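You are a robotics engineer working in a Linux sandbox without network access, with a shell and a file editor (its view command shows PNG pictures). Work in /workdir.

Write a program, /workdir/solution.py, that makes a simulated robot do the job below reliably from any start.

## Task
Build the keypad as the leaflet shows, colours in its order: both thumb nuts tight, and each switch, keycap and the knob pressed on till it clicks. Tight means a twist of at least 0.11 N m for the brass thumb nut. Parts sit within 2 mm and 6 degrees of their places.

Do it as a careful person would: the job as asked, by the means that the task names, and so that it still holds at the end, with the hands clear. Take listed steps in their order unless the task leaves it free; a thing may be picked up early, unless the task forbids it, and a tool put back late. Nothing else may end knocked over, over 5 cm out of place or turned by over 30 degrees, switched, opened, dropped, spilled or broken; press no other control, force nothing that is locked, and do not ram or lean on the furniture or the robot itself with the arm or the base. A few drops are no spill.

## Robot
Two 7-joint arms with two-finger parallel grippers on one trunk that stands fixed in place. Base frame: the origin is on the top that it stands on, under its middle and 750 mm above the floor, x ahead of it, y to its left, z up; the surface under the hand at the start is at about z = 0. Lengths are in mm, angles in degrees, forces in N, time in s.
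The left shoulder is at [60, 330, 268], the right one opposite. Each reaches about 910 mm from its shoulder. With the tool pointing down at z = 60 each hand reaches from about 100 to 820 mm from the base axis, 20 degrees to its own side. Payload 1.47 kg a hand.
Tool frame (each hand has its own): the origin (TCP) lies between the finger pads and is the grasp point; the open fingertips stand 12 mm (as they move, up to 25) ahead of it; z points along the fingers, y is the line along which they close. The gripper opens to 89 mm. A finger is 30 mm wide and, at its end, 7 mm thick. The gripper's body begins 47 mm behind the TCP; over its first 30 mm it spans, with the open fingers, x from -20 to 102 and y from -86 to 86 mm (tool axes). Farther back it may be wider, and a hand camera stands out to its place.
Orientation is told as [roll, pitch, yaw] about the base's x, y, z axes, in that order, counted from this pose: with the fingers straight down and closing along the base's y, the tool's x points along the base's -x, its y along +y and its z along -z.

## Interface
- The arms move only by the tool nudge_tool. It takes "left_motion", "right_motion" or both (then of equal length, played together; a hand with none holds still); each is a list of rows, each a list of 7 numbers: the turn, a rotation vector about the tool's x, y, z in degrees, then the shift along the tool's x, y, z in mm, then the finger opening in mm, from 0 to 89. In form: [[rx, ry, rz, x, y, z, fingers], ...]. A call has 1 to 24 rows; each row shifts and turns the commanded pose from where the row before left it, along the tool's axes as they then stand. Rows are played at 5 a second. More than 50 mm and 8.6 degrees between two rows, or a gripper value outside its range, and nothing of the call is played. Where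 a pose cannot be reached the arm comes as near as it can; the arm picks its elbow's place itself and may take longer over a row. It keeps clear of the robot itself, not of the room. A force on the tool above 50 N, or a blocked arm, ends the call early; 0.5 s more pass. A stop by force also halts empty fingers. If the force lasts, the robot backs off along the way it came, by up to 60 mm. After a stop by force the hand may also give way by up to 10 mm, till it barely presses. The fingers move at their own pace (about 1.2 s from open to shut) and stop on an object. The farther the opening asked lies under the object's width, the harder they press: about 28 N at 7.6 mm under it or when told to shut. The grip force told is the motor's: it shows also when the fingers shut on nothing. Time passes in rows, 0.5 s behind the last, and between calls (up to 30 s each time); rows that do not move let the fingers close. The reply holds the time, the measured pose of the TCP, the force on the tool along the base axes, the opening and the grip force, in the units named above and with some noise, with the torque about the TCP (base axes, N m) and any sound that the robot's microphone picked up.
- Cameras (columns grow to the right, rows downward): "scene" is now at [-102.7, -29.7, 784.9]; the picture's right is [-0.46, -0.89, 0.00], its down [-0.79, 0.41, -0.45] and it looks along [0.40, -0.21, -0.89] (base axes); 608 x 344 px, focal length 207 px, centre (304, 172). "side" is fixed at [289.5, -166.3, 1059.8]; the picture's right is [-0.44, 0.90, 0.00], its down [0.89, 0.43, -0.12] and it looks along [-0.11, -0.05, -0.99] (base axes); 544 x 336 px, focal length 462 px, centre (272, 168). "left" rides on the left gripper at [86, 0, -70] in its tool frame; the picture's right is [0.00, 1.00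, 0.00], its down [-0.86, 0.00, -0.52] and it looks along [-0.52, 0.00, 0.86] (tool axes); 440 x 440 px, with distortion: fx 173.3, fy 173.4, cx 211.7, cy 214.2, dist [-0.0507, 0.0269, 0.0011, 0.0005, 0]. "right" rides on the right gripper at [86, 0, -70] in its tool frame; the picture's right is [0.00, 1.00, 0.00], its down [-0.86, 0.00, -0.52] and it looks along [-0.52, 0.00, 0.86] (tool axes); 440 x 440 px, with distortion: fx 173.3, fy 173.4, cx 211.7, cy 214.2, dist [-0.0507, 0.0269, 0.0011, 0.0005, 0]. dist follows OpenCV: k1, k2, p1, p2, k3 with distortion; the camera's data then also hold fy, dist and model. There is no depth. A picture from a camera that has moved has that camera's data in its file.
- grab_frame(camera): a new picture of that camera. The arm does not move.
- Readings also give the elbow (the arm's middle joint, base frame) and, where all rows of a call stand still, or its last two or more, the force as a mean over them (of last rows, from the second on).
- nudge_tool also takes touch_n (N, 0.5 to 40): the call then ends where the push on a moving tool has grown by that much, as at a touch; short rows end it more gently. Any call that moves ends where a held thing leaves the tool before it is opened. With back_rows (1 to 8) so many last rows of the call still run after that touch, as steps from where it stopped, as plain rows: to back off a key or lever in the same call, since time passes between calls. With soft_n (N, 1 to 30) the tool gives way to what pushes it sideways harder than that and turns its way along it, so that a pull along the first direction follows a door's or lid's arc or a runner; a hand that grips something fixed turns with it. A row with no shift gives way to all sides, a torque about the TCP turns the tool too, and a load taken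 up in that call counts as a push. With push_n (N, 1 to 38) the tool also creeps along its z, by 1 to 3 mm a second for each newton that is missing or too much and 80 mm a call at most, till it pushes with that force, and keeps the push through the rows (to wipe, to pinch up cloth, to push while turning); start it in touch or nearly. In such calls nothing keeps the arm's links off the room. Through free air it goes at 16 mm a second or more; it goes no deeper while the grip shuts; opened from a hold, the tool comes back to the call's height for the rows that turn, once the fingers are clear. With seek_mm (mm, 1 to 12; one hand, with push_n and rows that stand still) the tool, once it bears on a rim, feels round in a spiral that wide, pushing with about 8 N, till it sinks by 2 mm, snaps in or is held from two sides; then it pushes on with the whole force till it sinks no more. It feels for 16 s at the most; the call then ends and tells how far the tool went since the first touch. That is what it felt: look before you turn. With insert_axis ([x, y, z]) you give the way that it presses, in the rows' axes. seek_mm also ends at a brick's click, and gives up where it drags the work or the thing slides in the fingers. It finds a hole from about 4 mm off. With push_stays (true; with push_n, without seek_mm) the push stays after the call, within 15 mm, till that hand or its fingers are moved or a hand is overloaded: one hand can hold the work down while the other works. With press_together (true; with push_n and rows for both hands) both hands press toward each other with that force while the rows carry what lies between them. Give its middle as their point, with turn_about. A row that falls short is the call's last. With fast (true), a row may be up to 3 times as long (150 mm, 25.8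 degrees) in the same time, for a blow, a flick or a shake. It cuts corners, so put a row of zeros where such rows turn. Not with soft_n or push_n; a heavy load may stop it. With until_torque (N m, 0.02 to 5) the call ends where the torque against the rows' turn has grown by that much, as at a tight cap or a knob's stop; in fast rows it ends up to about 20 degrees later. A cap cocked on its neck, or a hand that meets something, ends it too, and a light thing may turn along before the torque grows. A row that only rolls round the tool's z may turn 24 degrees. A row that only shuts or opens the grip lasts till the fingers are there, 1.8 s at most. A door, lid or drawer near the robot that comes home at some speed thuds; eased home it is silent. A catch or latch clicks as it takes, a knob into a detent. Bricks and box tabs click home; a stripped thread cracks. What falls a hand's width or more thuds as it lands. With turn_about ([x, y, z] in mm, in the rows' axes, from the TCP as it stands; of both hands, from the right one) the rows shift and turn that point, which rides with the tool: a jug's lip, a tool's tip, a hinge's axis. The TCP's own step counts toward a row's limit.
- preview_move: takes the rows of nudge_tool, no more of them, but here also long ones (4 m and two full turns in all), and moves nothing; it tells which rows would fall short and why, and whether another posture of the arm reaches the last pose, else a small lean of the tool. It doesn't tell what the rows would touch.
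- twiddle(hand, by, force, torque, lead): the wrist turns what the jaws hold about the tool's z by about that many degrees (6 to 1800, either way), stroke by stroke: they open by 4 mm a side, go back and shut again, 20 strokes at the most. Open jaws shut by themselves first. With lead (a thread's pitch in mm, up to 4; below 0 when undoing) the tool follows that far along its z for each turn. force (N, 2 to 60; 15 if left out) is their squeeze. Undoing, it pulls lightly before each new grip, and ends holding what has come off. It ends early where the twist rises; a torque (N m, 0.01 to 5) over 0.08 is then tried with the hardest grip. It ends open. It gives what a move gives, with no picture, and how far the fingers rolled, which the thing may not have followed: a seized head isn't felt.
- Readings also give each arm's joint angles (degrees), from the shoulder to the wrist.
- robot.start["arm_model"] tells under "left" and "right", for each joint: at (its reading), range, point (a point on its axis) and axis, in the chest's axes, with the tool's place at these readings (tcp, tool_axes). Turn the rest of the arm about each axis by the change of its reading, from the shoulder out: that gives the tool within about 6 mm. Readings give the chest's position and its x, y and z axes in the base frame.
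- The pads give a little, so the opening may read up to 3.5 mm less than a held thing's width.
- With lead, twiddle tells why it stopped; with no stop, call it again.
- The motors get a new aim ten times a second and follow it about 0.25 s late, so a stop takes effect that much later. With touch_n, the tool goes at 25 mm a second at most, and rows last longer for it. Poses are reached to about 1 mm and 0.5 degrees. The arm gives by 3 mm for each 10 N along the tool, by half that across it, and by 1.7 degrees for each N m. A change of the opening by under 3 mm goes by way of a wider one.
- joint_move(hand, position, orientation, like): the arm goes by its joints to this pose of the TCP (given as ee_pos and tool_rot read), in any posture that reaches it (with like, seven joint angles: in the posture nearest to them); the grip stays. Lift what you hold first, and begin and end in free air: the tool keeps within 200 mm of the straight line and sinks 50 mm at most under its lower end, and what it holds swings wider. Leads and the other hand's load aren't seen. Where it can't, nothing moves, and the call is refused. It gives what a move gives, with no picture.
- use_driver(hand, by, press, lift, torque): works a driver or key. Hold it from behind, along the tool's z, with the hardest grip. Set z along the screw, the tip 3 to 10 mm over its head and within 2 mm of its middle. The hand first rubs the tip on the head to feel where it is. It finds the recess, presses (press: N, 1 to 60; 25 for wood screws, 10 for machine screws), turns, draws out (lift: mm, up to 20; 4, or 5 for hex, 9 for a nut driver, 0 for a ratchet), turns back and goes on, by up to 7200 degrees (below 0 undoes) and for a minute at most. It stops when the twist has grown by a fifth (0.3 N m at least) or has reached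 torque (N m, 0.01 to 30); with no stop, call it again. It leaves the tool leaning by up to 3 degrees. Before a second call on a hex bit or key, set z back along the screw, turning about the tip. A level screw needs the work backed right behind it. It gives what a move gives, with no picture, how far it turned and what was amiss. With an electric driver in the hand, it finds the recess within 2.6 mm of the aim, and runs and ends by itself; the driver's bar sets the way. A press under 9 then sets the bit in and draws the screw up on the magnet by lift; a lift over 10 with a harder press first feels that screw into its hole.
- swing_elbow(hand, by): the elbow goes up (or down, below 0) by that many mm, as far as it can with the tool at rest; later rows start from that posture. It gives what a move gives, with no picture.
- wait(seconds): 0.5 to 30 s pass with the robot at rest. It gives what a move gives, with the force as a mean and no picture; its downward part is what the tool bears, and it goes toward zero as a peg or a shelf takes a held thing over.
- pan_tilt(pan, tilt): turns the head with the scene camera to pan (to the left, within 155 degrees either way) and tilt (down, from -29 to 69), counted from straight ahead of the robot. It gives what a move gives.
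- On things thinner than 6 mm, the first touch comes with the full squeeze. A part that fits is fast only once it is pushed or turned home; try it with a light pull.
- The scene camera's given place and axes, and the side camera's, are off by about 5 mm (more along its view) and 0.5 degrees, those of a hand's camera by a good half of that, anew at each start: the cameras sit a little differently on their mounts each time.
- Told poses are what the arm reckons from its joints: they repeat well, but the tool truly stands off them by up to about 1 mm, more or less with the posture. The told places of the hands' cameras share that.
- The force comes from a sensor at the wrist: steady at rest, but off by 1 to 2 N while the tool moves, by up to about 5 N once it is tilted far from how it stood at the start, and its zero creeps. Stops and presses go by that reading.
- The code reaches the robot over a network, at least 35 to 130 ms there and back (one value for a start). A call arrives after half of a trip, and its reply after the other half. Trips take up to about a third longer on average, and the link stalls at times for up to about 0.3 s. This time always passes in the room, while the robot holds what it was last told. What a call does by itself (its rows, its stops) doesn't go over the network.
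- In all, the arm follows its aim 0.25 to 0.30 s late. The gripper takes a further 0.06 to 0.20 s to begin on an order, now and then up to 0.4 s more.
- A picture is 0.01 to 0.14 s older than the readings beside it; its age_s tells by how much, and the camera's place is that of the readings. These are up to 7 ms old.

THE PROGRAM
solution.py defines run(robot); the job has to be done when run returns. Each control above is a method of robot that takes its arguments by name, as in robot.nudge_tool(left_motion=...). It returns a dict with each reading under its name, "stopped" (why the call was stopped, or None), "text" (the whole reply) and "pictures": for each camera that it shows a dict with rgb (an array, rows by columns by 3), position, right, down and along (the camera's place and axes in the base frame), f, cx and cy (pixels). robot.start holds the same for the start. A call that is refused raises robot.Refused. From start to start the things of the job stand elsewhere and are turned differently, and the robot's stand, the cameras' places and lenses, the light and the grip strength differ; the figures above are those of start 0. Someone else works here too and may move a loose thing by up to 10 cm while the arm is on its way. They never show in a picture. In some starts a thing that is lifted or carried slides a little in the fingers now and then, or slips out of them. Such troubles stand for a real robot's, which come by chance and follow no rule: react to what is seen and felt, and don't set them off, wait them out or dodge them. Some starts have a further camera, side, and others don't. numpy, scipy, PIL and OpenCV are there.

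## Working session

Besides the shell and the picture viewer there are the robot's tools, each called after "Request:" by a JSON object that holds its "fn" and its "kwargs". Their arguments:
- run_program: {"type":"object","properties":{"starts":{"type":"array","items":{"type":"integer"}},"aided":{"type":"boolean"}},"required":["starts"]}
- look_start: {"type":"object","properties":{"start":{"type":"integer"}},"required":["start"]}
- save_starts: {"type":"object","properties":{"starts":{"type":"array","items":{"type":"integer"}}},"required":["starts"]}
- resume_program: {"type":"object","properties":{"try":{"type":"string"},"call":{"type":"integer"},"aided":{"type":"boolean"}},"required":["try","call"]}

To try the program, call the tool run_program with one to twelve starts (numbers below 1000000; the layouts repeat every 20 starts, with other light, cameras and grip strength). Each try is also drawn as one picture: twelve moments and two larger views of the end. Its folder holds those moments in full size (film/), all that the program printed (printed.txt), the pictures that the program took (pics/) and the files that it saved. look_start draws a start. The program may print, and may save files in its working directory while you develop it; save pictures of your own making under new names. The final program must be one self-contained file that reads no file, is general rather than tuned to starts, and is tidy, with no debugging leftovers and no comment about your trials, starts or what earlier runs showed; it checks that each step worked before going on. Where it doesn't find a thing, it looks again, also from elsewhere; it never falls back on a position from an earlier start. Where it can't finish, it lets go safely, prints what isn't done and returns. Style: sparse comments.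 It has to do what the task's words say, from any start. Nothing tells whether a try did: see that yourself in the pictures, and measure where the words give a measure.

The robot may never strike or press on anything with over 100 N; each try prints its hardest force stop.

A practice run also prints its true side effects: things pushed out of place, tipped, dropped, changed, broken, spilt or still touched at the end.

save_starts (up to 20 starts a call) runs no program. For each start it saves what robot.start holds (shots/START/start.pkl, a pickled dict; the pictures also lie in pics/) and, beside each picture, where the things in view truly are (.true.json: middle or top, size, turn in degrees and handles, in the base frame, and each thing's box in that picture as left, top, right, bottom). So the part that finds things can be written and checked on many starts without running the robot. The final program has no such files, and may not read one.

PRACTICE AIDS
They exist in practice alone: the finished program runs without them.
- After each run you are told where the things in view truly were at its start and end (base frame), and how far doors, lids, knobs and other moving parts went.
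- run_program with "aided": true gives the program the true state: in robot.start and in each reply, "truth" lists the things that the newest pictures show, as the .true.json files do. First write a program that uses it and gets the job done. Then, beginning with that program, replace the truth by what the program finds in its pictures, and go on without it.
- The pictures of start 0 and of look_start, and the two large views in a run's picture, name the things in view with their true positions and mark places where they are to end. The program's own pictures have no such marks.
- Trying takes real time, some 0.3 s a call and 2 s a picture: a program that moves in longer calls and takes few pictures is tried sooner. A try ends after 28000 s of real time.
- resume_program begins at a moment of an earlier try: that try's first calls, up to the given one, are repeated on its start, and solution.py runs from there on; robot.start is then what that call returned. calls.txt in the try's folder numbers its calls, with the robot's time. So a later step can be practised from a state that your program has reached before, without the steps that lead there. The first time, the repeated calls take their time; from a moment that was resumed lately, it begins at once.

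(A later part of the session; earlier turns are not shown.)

```bash
cd /workdir; cat src/a_arm.py src/f_run.py
```

```text
"""Builds the keypad with the right hand and its camera. Lengths in mm, angles in degrees."""
from collections import Counter, namedtuple
from contextlib import suppress
from itertools import permutations, product

import cv2
import numpy as np
from scipy.optimize import least_squares
from scipy.spatial.transform import Rotation

UP = np.array([0., 0., 1.])
TOOL_DOWN = np.diag([-1., 1., -1.])
TRAVEL_Z = 90.


class Trouble(Exception):
    """A step that went wrong and can be tried again."""


class Slipped(Exception):
    """What was held has left the fingers, or all but."""


class Stuck(Exception):
    """A step that cannot be done."""


def turn(vector):
    return cv2.Rodrigues(np.radians(np.array(vector, float)))[0]


def turn_of(matrix):
    return Rotation.from_matrix(matrix).as_rotvec(degrees=True)


def spin(yaw):
    return turn([0, 0, yaw])


def upright(yaw):
    return spin(yaw) @ TOOL_DOWN


def heading(vector):
    return np.degrees(np.arctan2(vector[1], vector[0]))


def tilt_of(vector):
    return np.degrees(np.arccos(np.clip(vector[2], -1, 1)))


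def wrap(angle, period=360):
    return (angle + period / 2) % period - period / 2


def norm(vector):
    return np.linalg.norm(vector, axis=-1)


def at_height(point, z):
    return np.array([point[0], point[1], z])


def tip_ahead(opening):
    """How far the fingertips stand ahead of the TCP."""
    return np.sqrt(55 ** 2 - (opening / 2 - 9) ** 2) - 29.9


# ---------------------------------------------------------------- the arm

class Chain:
    """Kinematics of one arm, to choose postures and to foresee joint moves."""

    def __init__(self, model, origin, axes):
        self.axes = np.array(model['axis']) @ axes
        self.axes /= norm(self.axes)[:, None]
        self.points = np.array(model['point']) @ axes + origin
        self.tcp = np.array(model['tcp']) @ axes + origin
        self.tool = (np.array(model['tool_axes']) @ axes).T
        self.rest = np.array(model['at'])
        self.low, self.high = np.array(model['range']).T
        self.shoulder = self.points[0]

    def forward(self, joints):
        rot, shift, points, axes = np.eye(3), np.zeros(3), [], []
        for axis, point, angle in zip(self.axes, self.points, joints - self.rest):
            points.append(rot @ point + shift)
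            axes.append(rot @ axis)
            rot = rot @ turn(axis * angle)
            shift = points[-1] - rot @ point
        return rot @ self.tcp + shift, rot @ self.tool, np.array(points), np.array(axes)

    def solve(self, pos, rot, like):
        low, high = self.low + 5, self.high - 5
        stiff = np.array([.3, .03, .3, .03, .6, .03, .003]) ** 2
        joints = np.clip(like, low, high)
        for i in range(40):
            tcp, tool, points, axes = self.forward(joints)
            miss = np.r_[pos - tcp, 3.5 * turn_of(rot @ tool.T)]
            if i > 15 and norm(miss) < .5:
                return joints
            jac = np.vstack([np.radians(np.cross(axes, tcp - points).T), 3.5 * axes.T])
            pull = stiff * (i < 15)
            free = np.ones(7, bool)
            for _ in range(2):
                part = jac * free
                step = np.linalg.solve(part.T @ part + np.diag(pull + .01), part.T @ miss + free * pull * (like - joints))
                free &= ~((joints <= low) & (step < 0) | (joints >= high) & (step > 0))
            joints = np.clip(joints + step * min(1, 25 / (abs(step).max() + 1e-9)), low, high)
        return None

    def needs_flip(self, pos, rot):
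        """Close to the shoulder the tool only points down with the wrist folded over."""
        return norm((pos - 247 * rot[:, 2] - self.shoulder)[:2]) < 226

    def posture(self, pos, rot, flipped):
        """Joint angles for a pose and how strained they are; None where it is out of reach."""
        wrist = (pos - 247 * rot[:, 2] - self.shoulder)[:2]
        bearing = heading(wrist)
        roll = wrap(bearing + 90 - heading(rot[:, 1]) + (30 if flipped else 180))
        like = np.array([bearing, -15, 0, 145, 155 * flipped, 40 - 80 * flipped, np.clip(roll, -150, 150)])
        if flipped and bearing > -50 and norm(wrist) > 185:
            like[:3] += [-55, 27, 55]  # with the elbow out, the shoulder does not spin round as the hand goes down
        joints = self.solve(pos, rot, like)
        if joints is None or (joints[4] > 90) != flipped:
            return None, np.inf
        room = np.minimum(joints - self.low, self.high - joints)
        return joints, np.maximum(0, [30, 20, 20, 8, 15, 20, 35] - room).sum() + .2 * abs(joints[4] - like[4])


class Hand:
    WRIST = np.array([[102, y, z] for y in (-30, 30) for z in (-50, -90)]
                     + [[x, y, z] for x, y in ((45, 0), (-45, 0), (0, 55), (0, -55)) for z in (-85, -250)], float)

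    def __init__(self, robot, side):
        start = robot.start
        self.robot, self.side = robot, side
        self.chain = Chain(start['arm_model'][side], np.array(start['chest position']), np.array(start['chest axes']))
        self.wall = None
        self.carry(None)
        self.sounds, self.refused = [], []
        self.read(start)
        self.sync()
        self.opening = min(self.width, 89.)

    def read(self, reply):
        key = self.side + '_'
        self.pos = np.array(reply[key + 'ee_pos'], float)
        self.rot = Rotation.from_euler('xyz', reply[key + 'tool_rot'], degrees=True).as_matrix() @ TOOL_DOWN
        self.twist = reply[key + 'torque'][2]
        self.width = reply[key + 'gripper_width']
        self.joints = np.array(reply[key + 'joint angles'], float)
        self.stopped = reply.get('stopped') or ''
        for line in reply['text'].split('\n'):
            if line.startswith('heard:'):
                self.sounds += line[6:].replace(',', ' ').split()
        if self.firm and (self.width < 8 or 'left the tool' in self.stopped):
            self.firm = False
            raise Slipped('it slipped in the fingers')

    def carry(self, outline):
        """Note what the fingers hold, as points in the tool's axes."""
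        self.load, self.firm = outline, outline is not None

    def sync(self):
        """Take the measured pose as the commanded one."""
        self.aim, self.aim_rot = self.pos, self.rot

    @property
    def flipped(self):
        return bool(abs(self.joints[4]) > 90)

    def follow(self, poses, **options):
        """One call through the poses; each row makes up for the rounding of those before it."""
        rows, aim, aim_rot = [], self.aim, self.aim_rot
        for pos, rot in poses:
            step = np.round(np.r_[turn_of(aim_rot.T @ rot), (pos - aim) @ aim_rot], 1)
            aim, aim_rot = aim + aim_rot @ step[3:], aim_rot @ turn(step[:3])
            rows.append([float(value) for value in (*step, self.opening)])
        self.read(self.robot.nudge_tool(**{self.side + '_motion': rows}, **options))
        self.aim, self.aim_rot = aim, aim_rot
        if self.stopped or 'push_n' in options or norm(aim - self.pos) > 6:
            self.sync()

    def stay(self, count, **options):
        self.follow([(self.aim, self.aim_rot)] * count, **options)

    def grip(self, opening):
        self.opening = opening
        self.stay(1)

    def push(self, force, count, **options):
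        self.stay(count, push_n=force, **(options or {'soft_n': 1}))

    def line(self, pos, rot=None, step=25., **options):
        """Straight move; tells whether the tool got there."""
        shift, twist = pos - self.aim, np.zeros(3) if rot is None else turn_of(self.aim_rot.T @ rot)
        count = int(max(norm(shift) / step, norm(twist) / 8)) + 1
        poses = [(self.aim + share * shift, self.aim_rot @ turn(share * twist)) for share in np.arange(1, count + 1) / count]
        for i in range(0, count, 24):
            self.follow(poses[i:i + 24], **options)
            if self.stopped:
                return False
        return norm(self.pos - pos) < 3

    def roll_to(self, angle, **options):
        """Turn the last joint to an angle; gives the size of that turn."""
        by = angle - self.joints[6]
        self.follow([(self.aim, self.aim_rot @ spin(part)) for part in np.linspace(0, by, int(abs(by) / 23.8) + 2)[1:]], **options)
        return by

    def rise(self, z=TRAVEL_Z):
        for _ in range(3):
            if self.pos[2] < z - 6:
                self.line(at_height(self.aim, z))

    def hull(self, pos, rot, opening=None):
        """Outer points of the hand's body, and of its fingertips with what they hold."""
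        opening = self.opening if opening is None else opening
        signs, tip = np.array(list(product((-1, 1), (-1, 1), (1,)))), tip_ahead(opening)
        body = np.vstack([self.WRIST, signs * [16, 41 + opening / 2, tip - 59]])
        body = ((body + body[:, None]) / 2)[np.triu_indices(len(body))]
        tips = np.vstack([signs * [15, 7 + opening / 2, tip], *([] if self.load is None else [self.load])])
        return pos + body @ rot.T, pos + tips @ rot.T

    def room(self, pos, rot, opening=None):
        """Least distance of the hand and its load from the leaflet, the robot's stands and things on the table."""
        body, tips = self.hull(pos, rot, opening)
        x, y, _ = np.vstack(self.hull(pos, rot, 89)).T  # the robot guards its shoulders as if the fingers were open
        gaps = [body[:, 2] - 26, np.hypot(x - self.chain.shoulder[0], abs(y) - abs(self.chain.shoulder[1])) - 64]
        x, y, z = np.vstack([body, tips]).T
        gaps.append(np.hypot(x, y) - np.where(abs(z - 92) < 30, 74, 52))
        if self.wall is not None:
            gaps.append(np.max([.866 * (self.wall[0] - x) + .5 * z, z - 235, np.minimum(y - self.wall[1], z - 45)], 0))
        return min(gap.min() for gap in gaps)

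    def lowest(self, pos, rot):
        return np.vstack(self.hull(pos, rot))[:, 2].min()

    def strain(self, pos, rot, flipped, opening=None):
        """Cost of standing at a pose; infinite where the hand can't be."""
        room = self.room(pos, rot, opening)
        to_other_arm = norm((pos - self.chain.shoulder * [1, -1, 1])[:2])
        if room < 1 or pos[0] < 30 or to_other_arm < (245 if flipped else 175) or self.chain.needs_flip(pos, rot) and not flipped:
            return np.inf
        if any(norm(pos - place) < 20 and norm(rot - way).max() < .08 for place, way in self.refused):
            return np.inf
        joints, strain = self.chain.posture(pos, rot, flipped)
        return strain if joints is None else strain + 2 * max(0, 15 - room) + .03 * abs(joints - self.joints).max()

    def choose(self, options):
        """The cheapest of (cost, poses, opening, result), and the wrist posture that serves all its poses."""
        least, choice = np.inf, None
        for cost, poses, opening, result in sorted(options, key=lambda option: option[0]):
            for flipped in (False, True) if self.load is None else (self.flipped,):
                total = cost + 40 * (flipped != self.flipped)
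                for pos, rot in poses:
                    if total < least:
                        total += self.strain(pos, rot, flipped, opening)
                if total < least:
                    least, choice = total, (result, flipped)
        if choice is None:
            raise Trouble('the arm cannot get there')
        return choice

    def swing(self, pos, rot, joints):
        angles = Rotation.from_matrix(rot @ TOOL_DOWN).as_euler('xyz', degrees=True)
        self.read(self.robot.joint_move(hand=self.side, position=[float(v) for v in pos],
                                        orientation=[float(v) for v in angles], like=[float(v) for v in joints]))
        self.aim, self.aim_rot = np.array(pos, float), rot
        if self.stopped or norm(self.pos - pos) > 6:
            self.sync()
        if norm(self.pos - pos) > 6:
            raise Trouble('the arm was stopped on its way')

    def hop(self, pos, rot, depth=0):
        """Joint move in the present posture, split where its arc would come close to something."""
        joints, _ = self.chain.posture(pos, rot, self.flipped)
        if joints is None:
            raise Trouble('a place is out of reach')
        path = [self.chain.forward(self.joints + (joints - self.joints) * t)[:2] for t in np.linspace(0, 1, 13)]
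        rooms = [self.room(*pose) for pose in path]
        lows = [self.lowest(*pose) for pose in path]
        if min(rooms) > min(15, rooms[0] - 2, rooms[-1] - 2) and min(lows) > min(60, lows[0] - 3, lows[-1] - 3):
            with suppress(self.robot.Refused):
                return self.swing(pos, rot, joints)
        if depth == 3:
            raise Trouble('no free way for the arm')
        middle, way = (self.pos + pos) / 2, path[6][1]
        for lift, out in product((10, 50, 110, 180), (0, 25, -25, 50, -50, 100)):
            via = middle + [out, 0, lift]
            if self.room(via, way) > 22 and self.strain(via, way, self.flipped) < np.inf:
                self.hop(via, way, depth + 1)
                return self.hop(pos, rot, depth + 1)
        raise Trouble('no free way for the arm')

    def travel(self, pos, rot, flipped=None):
        pos = np.array(pos, float)
        flipped = self.flipped if flipped is None else flipped
        for lift in (0, 80, 120):
            try:
                self.rise(self.pos[2] + lift)
                if flipped != self.flipped:
                    self.fold(flipped)
                return self.hop(pos, rot)
            except Trouble as error:
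                failure = error
        self.refused.append((pos, rot))
        raise failure

    def fold(self, flipped):
        """Change the wrist's posture high above the work, where its wide swing is harmless."""
        for reach, z in ((215, 310), (250, 340), (290, 380)):
            pos, rot = at_height(self.chain.shoulder, z) + [reach, 0, 0], upright(90)
            joints, _ = self.chain.posture(pos, rot, flipped)
            with suppress(self.robot.Refused):
                self.hop(pos, rot)
                return self.swing(pos, rot, joints)
        raise Trouble('the wrist would not change its posture')

    def park(self):
        """Draw an idle arm in and swing it to its own side."""
        self.rise(380)
        start = heading(self.aim - self.chain.shoulder)
        rot = spin(-start) @ self.aim_rot
        for bearing in np.linspace(start, np.copysign(50, self.chain.shoulder[1]), 3):
            self.line(at_height(self.chain.shoulder, 380) + spin(bearing) @ [300, 0, 0], spin(bearing) @ rot, step=45)


def run(robot):
    job = Job(robot)
    undone = job.build()
    job.withdraw()
    print('Not done: ' + ', '.join(undone) if undone else 'The keypad is built.')
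```

```bash
cd /workdir; cat src/e_job.py
```

```text
# ---------------------------------------------------------------- gripping

BOARD_TOP, PLATE_TOP, STUD_TOP = 25.6, 30.6, 40.
# Width in the fingers, fingertips above its foot, its foot when home, and the top of what it goes on.
Fit = namedtuple('Fit', 'width rise home entry')
FITS = {'switch': Fit(13.5, 7.5, 25.7, PLATE_TOP), 'keycap': Fit(17.6, 4, 37, 41),
        'nut': Fit(15.5, 4, 35.5, STUD_TOP), 'knob': Fit(20.8, 6, 31.6, 45)}
FINGER = np.array([[x * half, y, z] for x in np.linspace(-1, 1, 7)
                   for half, y, z in ((13, 0, 0), (13, 7, 0), (16, 0, -4), (16, 8, -4), (16, 11, -12), (16, 17, -30))])
# The point lies between the fingertips. A grip that is not direct only serves to set the part down better.
Grip = namedtuple('Grip', 'cost point rot width span opening direct')


def unrolled(body, by):
    """A long part's axes, with its roll lessened by up to that angle; the fingers will take up the rest."""
    roll = np.degrees(np.arctan2(body.rot[2, 1], body.rot[2, 2]))
    return body.rot @ turn([-np.clip(roll, -by, by), 0, 0])


def board_grips(board):
    """The thin board is taken by its encoder."""
    return [Grip(cost + 4 * by, board.at(ENCODER, 0, 1.2), unrolled(board, by) @ upright(yaw), 12, 12.5, 26, True)
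            for (yaw, cost), by in product(((0, 0), (180, 60), (90, 90), (-90, 90)), (5, 10, 15))]


def plate_grips(plate):
    """The plate is best taken with most of it under the camera."""
    return [Grip(.5 * abs(x - 10) + 80 * (x < 0) + 60 - opening, plate.pos + rot @ [-x, 0, 6.5], rot, WIDTH, WIDTH, opening, True)
            for rot in (unrolled(plate, 4) @ upright(yaw) for yaw in (0, 180))
            for x, opening in product((0, -20, 20, -45, 45, -70, 70), (60, 52))]


def upright_grips(part, detour):
    """Keys are held square and off centre, so that the fingers will stay clear of the key that was set before."""
    shape, fit, grips = part.shape, FITS[part.shape.kind], []
    foot = part.at(0, 0, fit.rise - shape.height / 2)
    for angle, offset, gap in product(range(0, 360, 15), (0, 6, -6, 9, -9), (11, 6)):
        rot = upright(part.yaw + angle)
        span = shape.width * (1 if shape.round else abs(spin(angle)[0]).sum())
        direct = offset == 0 if shape.round else offset != 0 and angle % 90 == 0
        cost = 2 * abs(offset) + 3 * (offset < 0) + 2 * (11 - gap) + (0 if direct else detour + 2 * (span - shape.width))
        grips.append(Grip(cost, foot + offset * rot[:, 0], rot, fit.width, span, span + gap, direct))
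    return grips


def lean_of(axis):
    """Pitch of the tool that would stand this axis, given in the tool's axes, upright."""
    return np.degrees(np.arctan2(axis[0], -axis[2]))


def rough_grips(part, cost=0):
    """Wide grips from above, only to get a part to a free place."""
    return [Grip(cost + 2 * abs(offset) + 20 - gap, part.pos + rot @ [offset, 0, 3], rot, 11, part.shape.width + 9, part.shape.width + gap, False)
            for rot in map(upright, range(0, 360, 30)) for offset, gap in product((0, 6, -6, 11, -11), (20, 13))]


def tipped_grips(part):
    """Grips across the part's axis, to stand it up."""
    axis, width = part.rot[:, 2], part.shape.width
    level = np.cross(axis, UP) if part.tilt < 170 else part.rot[:, 0]
    sides = [level / norm(level)] if part.shape.round else [side for side in part.rot.T[:2] if abs(side[2]) < .6]
    grips = rough_grips(part, 250)
    for side, sign, pitch, offset, gap in product(sides, (1, -1), (0, -15, 15), (0, -6, 6), (12, 7)):
        down = side * side[2] - UP
        down /= norm(down)
        rot = np.column_stack([np.cross(sign * side, down), sign * side, down]) @ turn([0, pitch, 0])
        lean = lean_of(axis @ rot)
        cost = 2 * abs(lean - np.clip(lean, -20, 60)) + .3 * abs(pitch) + .3 * abs(lean) + 2 * abs(offset) + 2 * (12 - gap)
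        grips.append(Grip(cost, part.pos + rot @ [offset, 0, 3], rot, width, width + gap - 4, width + gap, False))
    return grips


class Job:
    def __init__(self, robot):
        self.robot = robot
        self.hand = Hand(robot, 'right')
        self.bench = Bench(robot, self.hand)
        self.held = self.source = self.board = None
        self.bumps, self.slides, self.lost = [], Counter(), False

    def plan(self, body, grips, goal):
        """The best grip that is clear of obstacles and lets the arm reach the goal: (grip, body in the tool), posture."""
        options = []
        for grip in grips:
            rot, local = grip.rot, FINGER + [0, grip.opening / 2, 0]
            sweep = grip.point + np.vstack([local * [1, share, 1] for share in (1, -1, .5, -.5, 0)]) @ rot.T
            fingers, lack = sweep[:2 * len(local)], max(0, np.max(self.bench.height_at(sweep) + 1.2 - sweep[:, 2]))
            if lack < 4.5:
                pos = grip.point + (lack / rot[2, 2] - tip_ahead(grip.width)) * rot[:, 2]
                held = body.within(Body(pos, rot))
                clutter = self.bench.clutter_at(fingers[fingers[:, 2] < 24 - lack])
                bumps = sum(norm(pos - place) < 8 and abs(rot[:, 1] @ way) > .93 for place, way in self.bumps)
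                cost = grip.cost + 10 * lack + 300 * clutter.max(initial=0) + 8 * clutter.sum() + 100 * bumps
                poses = [(pos, rot), (pos - 45 * rot[:, 2], rot), *(goal(held) if grip.direct else [])]
                options.append((cost, poses, grip.opening, (grip, held)))
        return self.hand.choose(options)

    def take(self, body, plan, stayed, outline):
        """Go over the grip, make sure that the thing still lies there, and lift it."""
        hand = self.hand
        (grip, held), flipped = plan
        pos, rot = held.tool_for(body.pos, body.rot)
        if not 0 <= hand.opening - grip.opening < 2:
            hand.grip(grip.opening)
        hand.travel(pos - 45 * rot[:, 2], rot, flipped)
        if not stayed(self.bench.snap()):
            raise Trouble('it has moved')
        pos, rot = held.tool_for(body.pos, body.rot)
        hand.line(pos - 20 * rot[:, 2], rot, step=14)
        if not hand.line(pos, rot, step=5, touch_n=4) and norm(hand.pos - pos) > 2:
            self.bumps.append((pos, rot[:, 1]))
            if not hand.stopped:
                hand.refused.append((pos, rot))
            hand.line(hand.aim - 30 * rot[:, 2])
            raise Trouble('the fingers did not get down to it')
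        held.pos += (pos - hand.pos) @ rot * [1, 0, 1]
        hand.grip(0)
        if not grip.width - 2.5 < hand.width < grip.span + 2:
            self.bumps.append((pos, rot[:, 1]))
            hand.grip(grip.opening)
            raise Trouble('the fingers did not get it')
        side = held.rot[:, abs(held.rot[1]).argmax()]
        held.rot = turn(np.degrees(np.cross(side, [0, side[1], 0]))) @ held.rot
        self.held, self.source = held, body
        hand.carry(held.pos + outline @ held.rot.T)
        self.bench.forget(body)
        hand.rise(max(TRAVEL_Z, hand.pos[2] + 50))

    def part_with(self):
        self.held = None
        self.hand.carry(None)

    def release(self, gap=9):
        self.part_with()
        self.hand.grip(self.hand.width + gap)

    def in_hand(self, edges=None, tint=None):
        return Body(self.hand.pos + self.hand.rot @ self.held.pos, self.hand.rot @ self.held.rot, edges, tint)

    def free_pose(self):
        """Tool pose that stands the held small part on a free place, as upright as the arm allows."""
        hand, held, options = self.hand, self.held, []
        lean, fingers = lean_of(held.rot[:, 2]), FINGER + [0, 0, tip_ahead(hand.width)]
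        for (cost, place), yaw, share in product(self.bench.free_places(hand.pos), range(0, 360, 30), (1, .8, 0)):
            rot = upright(yaw) @ turn([0, share * np.clip(lean, -20, 60), 0])
            lowest = min((fingers @ rot[2]).min(), rot[2] @ held.pos - self.source.shape.depth(rot @ held.rot))
            pos = at_height(place - rot @ held.pos, MAT_Z + .5 - lowest)
            body = hand.hull(pos, rot)[0]
            if np.min(body[:, 2] - self.bench.height_at(body)) > 12:
                options.append((cost + 4 * (1 - share) * abs(lean), [(pos, rot), (pos + 55 * UP, rot)], None, (pos, rot)))
        return hand.choose(options)[0]

    def set_down(self):
        """Put a long part back where it lay, a small one on a free place."""
        hand, source = self.hand, self.source
        pos, rot = self.free_pose() if isinstance(source, Part) else self.held.tool_for(source.pos, source.rot)
        hand.travel(pos + 55 * UP, rot)
        hand.line(pos + 12 * UP, rot, step=5, touch_n=7)
        hand.line(pos, rot, step=3, touch_n=3)
        self.note_loose()
        self.release()
        hand.line(hand.aim - 25 * rot[:, 2] + 10 * UP, step=12)
        hand.rise()

    def note_loose(self):
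        """Remember where to look first for what is leaving the fingers."""
        if isinstance(self.source, Part):
            self.bench.expect(self.source.shape, self.in_hand().pos)
        else:
            self.bench.high_views = []

    # ------------------------------------------------------------ board and plate

    def lay(self, finder, grips, base, top, thick):
        """Put the board or the plate over the studs, onto the base."""
        hand, bench = self.hand, self.bench
        body, views = bench.locate_long(finder)
        if bench.lies_home(body, top):
            return body
        bench.scan(views, body.pos, 130, body)

        def over_studs(held, z, x=0., y=0.):
            return held.tool_for(at_height(base.at(x, y, 0), z), spin(base.yaw))

        plan = self.plan(body, grips(body), lambda held: [over_studs(held, z) for z in (top, 65)])
        bench.sight(base, *over_studs(plan[0][1], 60), plan[1])
        self.take(body, plan, lambda view: bench.refit(body, views, view), box_edges(0, 0, LENGTH + 4, WIDTH + 4, -thick, 20)[:, :3])
        while hand.room(hand.pos, hand.rot) < 5 and hand.pos[2] < 200:
            hand.rise(hand.pos[2] + 40)
        hand.travel(*over_studs(self.held, 65))
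        carried = self.in_hand(body.edges, body.tint)
        fit_edges([carried], [bench.snap()], (5, 3, 2, 1.5), .1 * np.r_[1, 1, 1, 1 - abs(base.rot[:2, 0]), 1])
        if carried.match < .5 or abs(carried.pos[2] - 65) > 3:
            raise Trouble('it has slid in the fingers')
        self.held, start = carried.within(hand), STUD_TOP + thick + 3
        for x, y in sorted(product(.7 * np.arange(-3, 4), .6 * np.arange(-2, 3)), key=lambda shift: np.hypot(shift[0], 1.3 * shift[1])):
            hand.line(*over_studs(self.held, start + 3, x, y), step=8)
            hand.line(*over_studs(self.held, top, x, y), step=2, touch_n=3)
            if self.in_hand().pos[2] < STUD_TOP - 5.5:
                break
        else:
            raise Trouble('it would not go over the studs')
        self.release(12)
        hand.rise()
        body.pos, body.rot = at_height(base.pos, top), base.rot
        if not bench.lies_home(bench.measure([body])[0], top):
            bench.high_views = []
            raise Trouble('it does not lie flat on the case')
        return body

    def mount_board(self):
        self.board = self.lay(find_board, board_grips, self.bench.case, BOARD_TOP, BOARD_THICK)

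    def mount_plate(self):
        plate = self.lay(find_plate, plate_grips, self.board, PLATE_TOP, PLATE_THICK)
        self.bench.keypad = Body(at_height(plate.pos, PLATE_TOP), spin(plate.yaw), PLATE_EDGES)

    # ------------------------------------------------------------ the small parts

    def pose_over(self, held, x, foot, shape):
        """Tool pose that brings a held part over a place of the row, the fingers' overhang toward the knob."""
        keypad = self.bench.keypad
        rot = keypad.rot @ upright(180 * (held.pos[0] < 3))
        return at_height(keypad.at(x, 0, 0), foot + shape.height / 2) - rot @ held.pos, rot

    def clear_keypad(self, shape):
        """If the part that was lost lies on the keypad, move it to a free place."""
        place = self.bench.stray()
        if place is not None and sum(norm((pos - place)[:2]) < 20 for pos, _ in self.bumps) < 4:
            part = Part(shape, place, np.eye(3))
            self.take(part, self.plan(part, rough_grips(part), None), lambda view: True, shape.points[::8])
            self.set_down()
        self.lost = False

    def fetch(self, name, x):
        """Get a part into the fingers; one that lies tipped or hemmed in is first stood on a free place."""
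        bench = self.bench
        if self.lost:
            self.clear_keypad(SHAPES[name])
        bench.portray_keypad()
        for detours in range(6):
            part, views = bench.find(name)
            grips = upright_grips(part, 70 + 60 * detours) if part.tilt < 8 else tipped_grips(part)
            plan = self.plan(part, grips, lambda held: [self.pose_over(held, x, 35, part.shape)])
            self.take(part, plan, lambda view: bench.confirm(part, views, view), part.shape.points[::8])
            bench.portrait.hide(part.pos + 14 * Patch.BALL)
            if plan[0][0].direct:
                return
            self.set_down()
        raise Trouble('it would not stand upright')

    def slide_in(self, views):
        """How far from its place between the fingers the held part shows in these pictures."""
        held = self.held
        patches = [Patch(view, view.pos + view.rot @ held.pos, self.bench.mat, 22) for view in views]

        def cost(shift):
            return sum(Part(self.source.shape, view.pos + view.rot @ (held.pos + [shift, 0, 0]), view.rot @ held.rot).rate([patch]).cost
                       for view, patch in zip(views, patches))

        return min(np.arange(-8, 8.1, .5), key=cost)

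    def bring(self, name, x):
        """Fetch a part and hold it over its place, as measured from there."""
        hand, shape = self.hand, SHAPES[name]
        self.fetch(name, x)
        pos, rot = self.pose_over(self.held, x, 62, shape)
        views = []
        for place in (pos - 70 * rot[:, 0], pos):
            if place is pos or hand.strain(place, rot, hand.flipped) < np.inf:
                hand.travel(place, rot)
                views.append(self.bench.snap())
        if self.slides[name] < 3 and abs(self.slide_in(views)) > 2.2:
            self.slides[name] += 1
            raise Trouble('it has slid in the fingers')
        self.bench.track_keypad(views, x if shape.kind in ('switch', 'nut') else None)
        hand.line(*self.pose_over(self.held, x, FITS[shape.kind].entry + 3, shape), step=7)
        hand.sounds.clear()

    def foot_height(self):
        return self.in_hand().pos[2] - self.source.shape.height / 2

    @property
    def clicked(self):
        return self.hand.sounds.count('snap') > self.hand.sounds.count('pop')

    def insert(self, x, again=False):
        """Lower the held part softly into its place."""
        hand, shape = self.hand, self.source.shape
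        home = FITS[shape.kind].home

        def entered():
            return self.clicked or self.foot_height() < home + 3.2

        if shape.kind == 'keycap' and not again:
            # A keycap that latches while it is gripped can lever its switch out, so it is only set on the stem.
            hand.line(at_height(hand.aim, self.pose_over(self.held, x, home + 1, shape)[0][2]), step=1.5, soft_n=2)
            if entered():
                return
        hand.push({'switch': 6, 'knob': 8}.get(shape.kind, 4 + 2 * again), 12)
        for _ in range(2):
            if not entered() and shape.kind != 'keycap':
                hand.push(9, 8, seek_mm=3)
        done = entered()
        hand.push(1, 3)
        if not done:
            raise Trouble('it would not go in')

    def press(self, held, x, shape):
        """Press on a part with the shut fingers till it clicks."""
        hand = self.hand
        pos, rot = self.pose_over(held, x, 0, shape)
        hand.grip(0)
        for force in (12, 15):
            if not self.clicked and (force == 12 or not hand.sounds):
                hand.sync()
                hand.line(at_height(pos, FITS[shape.kind].home + shape.height + 4 + tip_ahead(0)), rot, step=8)
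                hand.push(4, 5)
                hand.push(force, 6)
                hand.push(1, 4)
                hand.line(hand.aim + 8 * UP)

    def snap_on(self, name, x):
        """Set a switch, a keycap or the knob and press it on. If no click comes, lift it a little and begin again."""
        hand, shape = self.hand, SHAPES[name]
        self.bring(name, x)
        held, outline, fit = self.held, hand.load, FITS[shape.kind]
        for tries in range(4):
            self.insert(x, tries > 0)
            self.release()
            hand.line(hand.aim + (shape.height + 3) * UP, step=10)
            if not self.clicked:
                self.press(held, x, shape)
            if self.clicked:
                self.bench.tops[x] = fit.home + shape.height
                return hand.rise()
            hand.grip(shape.width + 9)
            hand.sync()
            hand.line(*self.pose_over(held, x, fit.home + .5, shape), step=5, touch_n=4)
            self.held = held
            hand.carry(outline)
            hand.grip(0)
            hand.line(*self.pose_over(held, x, fit.home + 5, shape), step=2)
        raise Trouble('it did not click')

    def tighten(self):
        """Turn the seated nut on in small steps; gives the greatest twist that it took, in N m."""
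        hand = self.hand
        hand.grip(26)
        hand.roll_to(min(hand.joints[6], 60))
        hand.stay(2)
        idle, twist = hand.twist, 0
        hand.grip(0)
        for _ in range(10):
            hand.roll_to(hand.joints[6] + 8)
            twist = max(twist, abs(hand.twist - idle))
            if twist > .15:
                break
        return twist

    def screw_on(self, x):
        """Run a thumb nut down its stud in long strokes of the wrist, then tighten it."""
        hand, shape = self.hand, SHAPES['brass nut']
        self.bring(shape.name, x)
        self.insert(x)
        held, outline = self.held, hand.load
        self.part_with()
        lowest, twist = self.pose_over(held, x, PLATE_TOP, shape)[0][2], 0
        for _ in range(12):
            turned = hand.roll_to(168, until_torque=.08)
            if 'torque' in hand.stopped:
                twist = self.tighten()
                if twist > .12:
                    break
            hand.grip(26)
            hand.line(at_height(hand.aim, max(lowest, hand.aim[2] - turned / 360)))
            hand.roll_to(-168)
            hand.grip(0)
        if twist <= .12 and hand.line(hand.aim + 12 * UP, step=2, touch_n=4):
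            self.held = held
            hand.carry(outline)
            raise Trouble('it did not take the thread')
        hand.grip(26)
        hand.rise()
        if twist <= .12:
            raise Stuck('it does not get tight')

    # ------------------------------------------------------------ the whole job

    def recover(self):
        """Lift the hand and put down what it holds."""
        hand = self.hand
        hand.sync()
        if self.held:
            hand.firm = False
            hand.grip(0)
            if hand.width < 1:
                self.note_loose()
                self.part_with()
                self.lost = isinstance(self.source, Part)
        hand.rise()
        if self.held:
            self.set_down()

    def attempt(self, title, step, *arguments):
        for _ in range(8):
            try:
                self.recover()
                return step(*arguments)
            except (Trouble, Slipped, self.robot.Refused) as error:
                print(f'{title}: {error}')
        raise Stuck('it went wrong too often')

    def build(self):
        """Take the leaflet's steps in their order; gives those that are not done."""
        steps = [('the circuit board', self.mount_board), ('the plate', self.mount_plate),
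                 ('the first thumb nut', self.screw_on, -STUD), ('the second thumb nut', self.screw_on, STUD)]
        keys = [('the switches, the keycaps and the knob',)]
        try:
            Hand(self.robot, 'left').park()
            self.attempt('finding the case', self.bench.explore)
            order = self.attempt('reading the leaflet', self.bench.read_leaflet)
            parts = [(f'{colour} {kind}', x) for kind in ('switch', 'keycap') for colour, x in zip(order, HOLES)]
            steps, keys = steps + [(f'the {name}', self.snap_on, name, x) for name, x in (*parts, ('black knob', ENCODER))], []
            while steps:
                self.attempt(*steps[0])
                del steps[0]
        except Stuck as error:
            print(f'Giving up: {error}')
        return [step[0] for step in steps + keys]

    def withdraw(self):
        for _ in range(3):
            with suppress(Trouble, self.robot.Refused):
                self.recover()
                return self.hand.rise(200)
        if self.held:
            self.hand.line(at_height(self.hand.aim, tip_ahead(0) + 3), step=4, touch_n=3)
            self.release()
            self.hand.rise(200)
```

```bash
cd /workdir; cat src/d_bench.py
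```

```text
# ---------------------------------------------------------------- the work place

class Bench:
    """What is known of the work place, and the ways to look at it."""

    def __init__(self, robot, hand):
        self.robot, self.hand = robot, hand
        self.correction = np.zeros(6)
        self.ground = table(11, 1.)
        self.clutter = np.zeros(self.ground.shape[:2], np.float32)
        self.parts, self.high_views, self.handled = [], [], set()
        self.mat = self.case = self.keypad = self.white = self.portrait = None
        self.tops = {-STUD: 42, STUD: 42, ENCODER: 46}

    def snap(self):
        hand = self.hand
        picture = self.robot.grab_frame(camera=hand.side)['pictures'][hand.side]
        return View(picture, hand.pos, hand.rot, hand.width, self.correction)

    def look(self, point, z=TRAVEL_Z, back=View.MOUNT[0], yaw=None):
        """Picture of a point with the TCP about that far past it; by default from straight above."""
        hand, options = self.hand, []
        for angle, past in product(range(0, 360, 30), (0, 25, 55, 86, 110, 125)):
            rot = upright(angle)
            pos = at_height(point, z) - past * rot[:, 0]
            if z < TRAVEL_Z:
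                known = past < 30 or floor_at(self.mat, pos, -10)
                pos[2] = max(z, self.height_at(np.vstack([ring(pos, 12), ring(pos, 30), ring(pos, 50)])).max() + 34, 0 if known else 80)
            poses = [(at_height(pos, max(pos[2], TRAVEL_Z)), rot), (pos, rot)]
            cost = .5 * abs(past - back) + pos[2] - z + (0 if yaw is None else abs(wrap(angle - yaw)))
            options.append((cost, poses[:1 + (z < TRAVEL_Z)], None, poses))
        for _ in range(3):
            (above, (pos, rot)), flipped = hand.choose(options)
            with suppress(Trouble):
                hand.travel(*above, flipped)
                if pos[2] < TRAVEL_Z:
                    hand.line(pos, step=12)
                view = self.snap()
                hand.rise()
                return view
        raise Trouble('the camera cannot get there')

    def survey(self, points, z):
        """Pictures that show all the points well, as far as the arm can get to them."""
        views = []
        for point in points:
            if not any(view.sharpness(point) > .65 * view.sharpness(at_height(view.eye, point[2]))
                       and view.sees(view.project(ring(point, 20))).all() for view in views):
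                with suppress(Trouble):
                    views.append(self.look(point, z))
        return views

    def overview(self, x=230.):
        self.high_views = self.survey([np.array([x, y, 0]) for y in range(-620, 141, 40)], 260)

    def explore(self):
        """Find the case and the mat, and calibrate the camera's mount on the case."""
        for x in (230., 300., 170.):
            self.overview(x)
            self.case, case_score = find_case(self.high_views)
            self.mat, mat_score = find_mat(self.high_views, self.case)
            if case_score > .08 and mat_score > .1:
                break
        else:
            raise Trouble('the case is not to be seen')
        fit_edges([self.case, self.mat], self.high_views, (4, 2))
        self.hand.wall = self.mat.at(-130, MAT_SIZE[1] / 2 + 9, 0)
        views = self.high_views + [self.look(self.case.pos, 105, 0, self.case.yaw + angle) for angle in (180, 270, 0, 60)]
        fit_edges([self.case], views, (8, 5, 3, 2, 1.5), LEVEL, FREE)
        fit_edges([self.mat], views, (3, 2))
        greys = mosaic(views, grid(self.mat.at(-320, -80, 0), *self.mat.rot.T[:2], (640, 160), 4))
        self.white = np.median(greys, (0, 1)) / np.median(greys, (0, 1)).mean()

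    def read_leaflet(self):
        """The colours of the keys, from the leaflet's view of the keypad from above."""
        slope, along = self.mat.rot @ [0, .5, .866], self.mat.rot[:, 0]
        page = grid(at_height(self.mat.at(-120, MAT_SIZE[1] / 2 + 9, 0), 3), slope, along, (110, 460), 1.)
        frame = [(0, y, 98, 3, weight) for offset, weight in ((7.5, -1), (12.5, 2), (17, -1)) for y in (-offset, offset)]
        frame += [(x, 0, 3, 24, weight) for offset, weight in ((49.5, 1), (54, -1)) for x in (-offset, offset)]
        for x, z in ((200, 100), (170, 130), (60, 100), (-80, 100)):
            view = self.look(self.mat.at(x, 68, 0), z, 0, self.mat.yaw + 180)
            score, centre, _ = locate(-blueness(mosaic([view], page) / self.white), page, frame, (90,))
            keys = [mosaic([view], grid(centre + .46 * x * along - 3 * (slope + along), slope, along, (6.5, 6.5), .5)) for x in HOLES]
            paper = np.median(mosaic([view], grid(centre - 25 * along + 17 * slope, slope, along, (6, 50))), (0, 1)) + 1
            tints = [chroma(key.mean((0, 1)) / paper) for key in keys]
            fits = [{'white': -norm(tint), **{name: tint @ spin(hue)[:2, 0] for name, hue in HUES.items()}} for tint in tints]
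            order = max(permutations(COLOURS), key=lambda order: sum(fit[name] for fit, name in zip(fits, order)))
            if score > .4 and all(fit[name] > (-.15 if name == 'white' else .8 * norm(tint)) for fit, name, tint in zip(fits, order, tints)):
                return order
        raise Trouble('the leaflet could not be read')

    def measure(self, guesses):
        """Look closely at a long part; gives the guess that fits it best, and the pictures."""
        first = guesses[0]
        views = [self.look(first.pos)]
        for side in (-1, 1):
            with suppress(Trouble):
                views.append(self.look(first.at(80 * side, 40 * side, 0)))
        for body in guesses:
            if self.case.covers(body.pos, 60, 30):
                body.plain_reach = 0  # on the case only its colour tells the board's rim from the case's
            fit_edges([body], views, (12, 8, 5, 3, 2, 1.5), FREE)
        return max(guesses, key=lambda body: body.match), views

    def locate_long(self, finder):
        """Find the board or the plate from above and measure it from close by."""
        for attempt in range(4):
            if attempt or not self.high_views:
                self.overview((230., 230., 160., 290.)[attempt])
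            guesses = finder(self.high_views)
            for body in guesses:
                fit_edges([body], self.high_views, (6, 4, 2), FREE * .3)
            body, views = self.measure(guesses)
            if body.match > .45:
                return body, views
        raise Trouble('it is not to be seen')

    def refit(self, body, views, view):
        """Add a new picture to a long part's fit; tells whether it still lay where it was."""
        probe = Body(body.pos, body.rot, body.edges, body.tint)
        fit_edges([probe], [view], (5, 3, 2))
        if probe.match < .4 or max(norm(probe.at(x, 0, 0) - body.at(x, 0, 0)) for x in (-STUD, STUD)) > 2.5:
            self.high_views = []
            return False
        fit_edges([body], views + [view], (2, 1.5), FREE)
        return True

    def sight(self, body, pos, rot, flipped):
        """Measure a level body in the posture of the coming step, since the arm's errors differ with the posture."""
        views = []
        for shift in (-70, 0, -140):
            with suppress(Trouble):
                self.hand.travel(pos + shift * rot[:, 0], rot, flipped)
                views.append(self.snap())
        if views:
            body.rot = spin(body.yaw)
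            fit_edges([body], views, (6, 4, 2, 1.5), UPRIGHT)

    def lies_home(self, body, top):
        misses = [body.at(x, 0, 0) - at_height(self.case.at(x, 0, 0), top) for x in (-STUD, STUD)]
        return body.match > .4 and np.all(np.abs(misses) < [2.5, 2.5, 5])

    def track_keypad(self, views, first_free):
        """Measure the keypad by the plate's rim and the holes that are still free."""
        keypad = self.keypad
        rim = (abs(PLATE_EDGES[:, 1]) > 10) | (abs(PLATE_EDGES[:, 0]) > 90)
        keypad.edges = PLATE_EDGES[rim | (PLATE_EDGES[:, 0] > (np.inf if first_free is None else first_free - 9))]
        fit_edges([keypad], views, (4, 2, 1.5), LEVEL * .04)
        self.case.pos, self.case.rot = at_height(keypad.pos, SLAB_Z), keypad.rot

    def portray_keypad(self):
        self.portrait = self.look(self.keypad.pos, 130, 70, self.keypad.yaw + 90)

    def stray(self):
        """Where something has come to lie on the keypad or right beside it since its portrait; None if nothing has."""
        hand, pose = self.hand, (self.portrait.pos, self.portrait.rot)
        hand.travel(*pose, hand.choose([(0, [pose], None, None)])[1])
        points = grid(self.keypad.at(-130, -46, 0), *self.keypad.rot.T[:2], (260, 100))
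        old, new = (mosaic([view], points) for view in (self.portrait, self.snap()))
        change = np.maximum(new - cv2.dilate(old, kernel(3)), 0) + np.minimum(new - cv2.erode(old, kernel(3)), 0)
        change = norm(change - .5 * change.mean(-1, keepdims=True)) / ((old + new).mean(-1) / 2 + 30)
        known = cv2.erode(np.uint8((old.sum(-1) > 0) & (new.sum(-1) > 0)), kernel(5))
        energy = cv2.GaussianBlur(np.minimum(change, .3) * known, (0, 0), 5)
        peak = np.unravel_index(energy.argmax(), energy.shape)
        ray = points[peak] + np.linspace(.2, -.2, 80)[:, None] * (self.portrait.eye - points[peak])
        place = ray[np.argmax(ray[:, 2] < self.height_at(ray) + 7)]
        self.energy = energy[peak]
        return place if energy[peak] > .06 and self.keypad.covers(place - 6 * self.keypad.rot[:, 1], 240, 92) else None

    def height_at(self, points):
        case = self.case
        layers = [floor_at(self.mat, points, 2), 13 * case.covers(points, 226, 66), (31 if self.keypad else 26) * case.covers(points, 217, 48)]
        return np.max(layers + [top * case.covers(points - x * case.rot[:, 0], 19, 19) for x, top in self.tops.items()], 0)

    def clutter_at(self, points, image=None):
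        cells = np.clip(np.int32(points - self.ground[0, 0] + .5)[..., :2], 0, np.array(self.clutter.shape) - 1)
        return (self.clutter if image is None else image)[cells[..., 0], cells[..., 1]]

    def scan(self, views, centre, reach, ignored=None):
        """Renew the map of obstacles around a point; gives the spots that may be small parts, and how much each stands out."""
        row, column = np.int32(centre - self.ground[0, 0])[:2]
        window = np.s_[max(0, row - reach - 40):max(1, row + reach + 40), max(0, column - reach - 40):max(1, column + reach + 40)]
        points = self.ground[window]
        image = mosaic(views, points)
        known = cv2.erode(np.uint8(image.sum(-1) > 0), np.ones((5, 5))) > 0
        known &= ~self.case.covers(points, 226, 66) & (points[..., 0] < self.hand.wall[0] + 2)
        known &= (norm(points[..., :2] - self.hand.chain.shoulder[:2]) > 70) & (norm(points[..., :2]) > 54)
        if ignored:
            known &= ~ignored.covers(points, LENGTH + 12, WIDTH + 12)
        bulk = bulk_map(image, known, floor_at(self.mat, points) > 0)
        fresh = known & (norm((points - centre)[..., :2]) < reach)
        self.clutter[window][fresh] = bulk[fresh]
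        energy = cv2.GaussianBlur(bulk, (0, 0), 5.5)
        peaks = fresh & (energy == cv2.dilate(energy, np.ones((19, 19)))) & (energy > .08)
        return [(spot, peak - np.percentile(self.clutter_at(ring(spot, 17)), 75)) for spot, peak in zip(points[peaks], energy[peaks])]

    def search(self, centre, reach, margin, z=120):
        """List the small parts around a point, up to a margin beside the mat."""
        def wanted(points):
            return (norm((points - centre)[..., :2]) < reach) & self.mat.covers(points, *np.add(MAT_SIZE, 2 * margin))

        points = self.ground[60:280:40, ::40].copy()
        points[1::2] = points[1::2, ::-1]
        views = self.survey([point for row in points[[4, 1, 2, 3, 0, 5]] for point in row[wanted(row)]], z)
        self.parts = [part for part in self.parts if not wanted(part.pos)]
        for spot, contrast in self.scan(views, centre, reach):
            part = wanted(spot) and recognise(views, spot, self.mat, self.white, False)
            if part:
                part.contrast, part.pos = contrast, part.pos if part.credit > .35 else spot
                self.parts.append(part)

    def inspect(self, guess, least):
        """Look closely at a listed place and correct the list; gives the part there and its pictures."""
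        self.parts.remove(guess)
        views = [self.look(guess.pos)]
        spots = [spot for spot, contrast in self.scan(views, guess.pos, 50) if norm((spot - guess.pos)[:2]) < 16 and contrast > .03]
        spot = min(spots, key=lambda spot: norm(spot - guess.pos), default=guess.pos)
        part = recognise(views, spot, self.mat, self.white, False)
        if part and spots and (may_lean(part, self.mat) or part.shape.kind == 'nut' and part.shape in self.handled):
            yaw = heading(views[0].rot[:, 1]) - 90
            views = [self.look(spot, 56, back, None if turned is None else yaw + turned) for back, turned in ((86, None), (25, 90), (10, 200))]
            part = recognise(views, spot, self.mat, self.white, True)
        if not part or part.credit < least:
            return None, views
        part.visits = guess.visits + 1
        self.parts = [other for other in self.parts if norm(other.pos - part.pos) > 10] + [part]
        return part, views

    def confirm(self, part, views, view):
        """Add a new picture to a small part's fit; tells whether it still lay where it was."""
        before, patch = part.pos, Patch(view, part.pos, self.mat)
        patches = patches_at(views, part.pos, self.mat, 2) + [patch]
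        part.fit(patches, FREE if part.tilt > 1 else UPRIGHT)
        floor = min((0, MAT_Z), key=lambda z: abs(part.pos[2] - part.shape.height / 2 - z))
        if part.tilt < 1 and abs(part.pos[2] - part.shape.height / 2 - floor) < 2.5:
            part.pos = at_height(part.pos, floor + part.shape.height / 2)
            part.fit(patches, LEVEL)
        alone = Part(part.shape, part.pos, part.rot).fit([patch], LEVEL)
        return alone.match > .12 and norm(alone.pos - part.pos) < 1.5 and norm((part.pos - before)[:2]) < 3

    def paint(self, point, radius, value):
        row, column = np.int32(point - self.ground[0, 0])[:2].tolist()
        cv2.circle(self.clutter, (column, row), radius, value, -1)

    def forget(self, body):
        """Strike what has been lifted from the list and the map."""
        if isinstance(body, Part):
            self.parts = [part for part in self.parts if part is not body]
            self.paint(body.pos, 15, 0)

    def expect(self, shape, pos):
        part = Part(shape, at_height(pos, 11), np.eye(3))
        part.match = part.edge = 1
        self.parts.append(part)
        self.handled.add(shape)
        self.paint(pos, 10, .3)

    def find(self, name):
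        """Inspect the likeliest places for a part, and search anew, ever wider, while it is at none of them."""
        shape, lost = SHAPES[name], []

        def promise(part):
            if part.shape is shape and part.credit > least:
                return 1 + part.credit - .1 * part.visits
            if part.visits or part.shape is BLOCK:
                return 0
            alike = {part.shape.colour, shape.colour}
            if part.credit > SURE:
                return .06 * (len(alike) == 1)
            return max(part.contrast, part.credit / 3) * (len(alike) == 1 or alike in ({'white', 'black'}, {'yellow', 'brass'}) or least < .25)

        if not self.parts:
            self.search(self.mat.pos, 600, 40)
        for least, z in ((.35, 120), (.3, 90), (.2, 140), (.2, None)):
            while max(map(promise, self.parts), default=0) > .05:
                guess = max(self.parts, key=promise)
                part, views = self.inspect(guess, least)
                if part and part.shape is shape:
                    return part, views
                if guess.shape is shape and guess.credit > .45 and not lost:
                    lost.append(guess)
                    self.search(guess.pos, 130, 130)
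            if z:
                self.search(self.mat.pos, 600, 130, z)
        raise Stuck(f'the {name} is not to be seen')

    def free_places(self, near):
        """Clear places on the mat, the nearest first."""
        crowd = cv2.dilate(self.clutter, kernel(57))
        points = self.ground[::20, ::20].reshape(-1, 3)
        points = points[(floor_at(self.mat, points, -22) > 0) & ~self.case.covers(points, 290, 130)]
        costs = 400 * np.maximum(.07, self.clutter_at(points, crowd)) + .05 * norm(points - near)
        return [(costs[i], at_height(points[i], MAT_Z)) for i in np.argsort(costs)[:24]]
```

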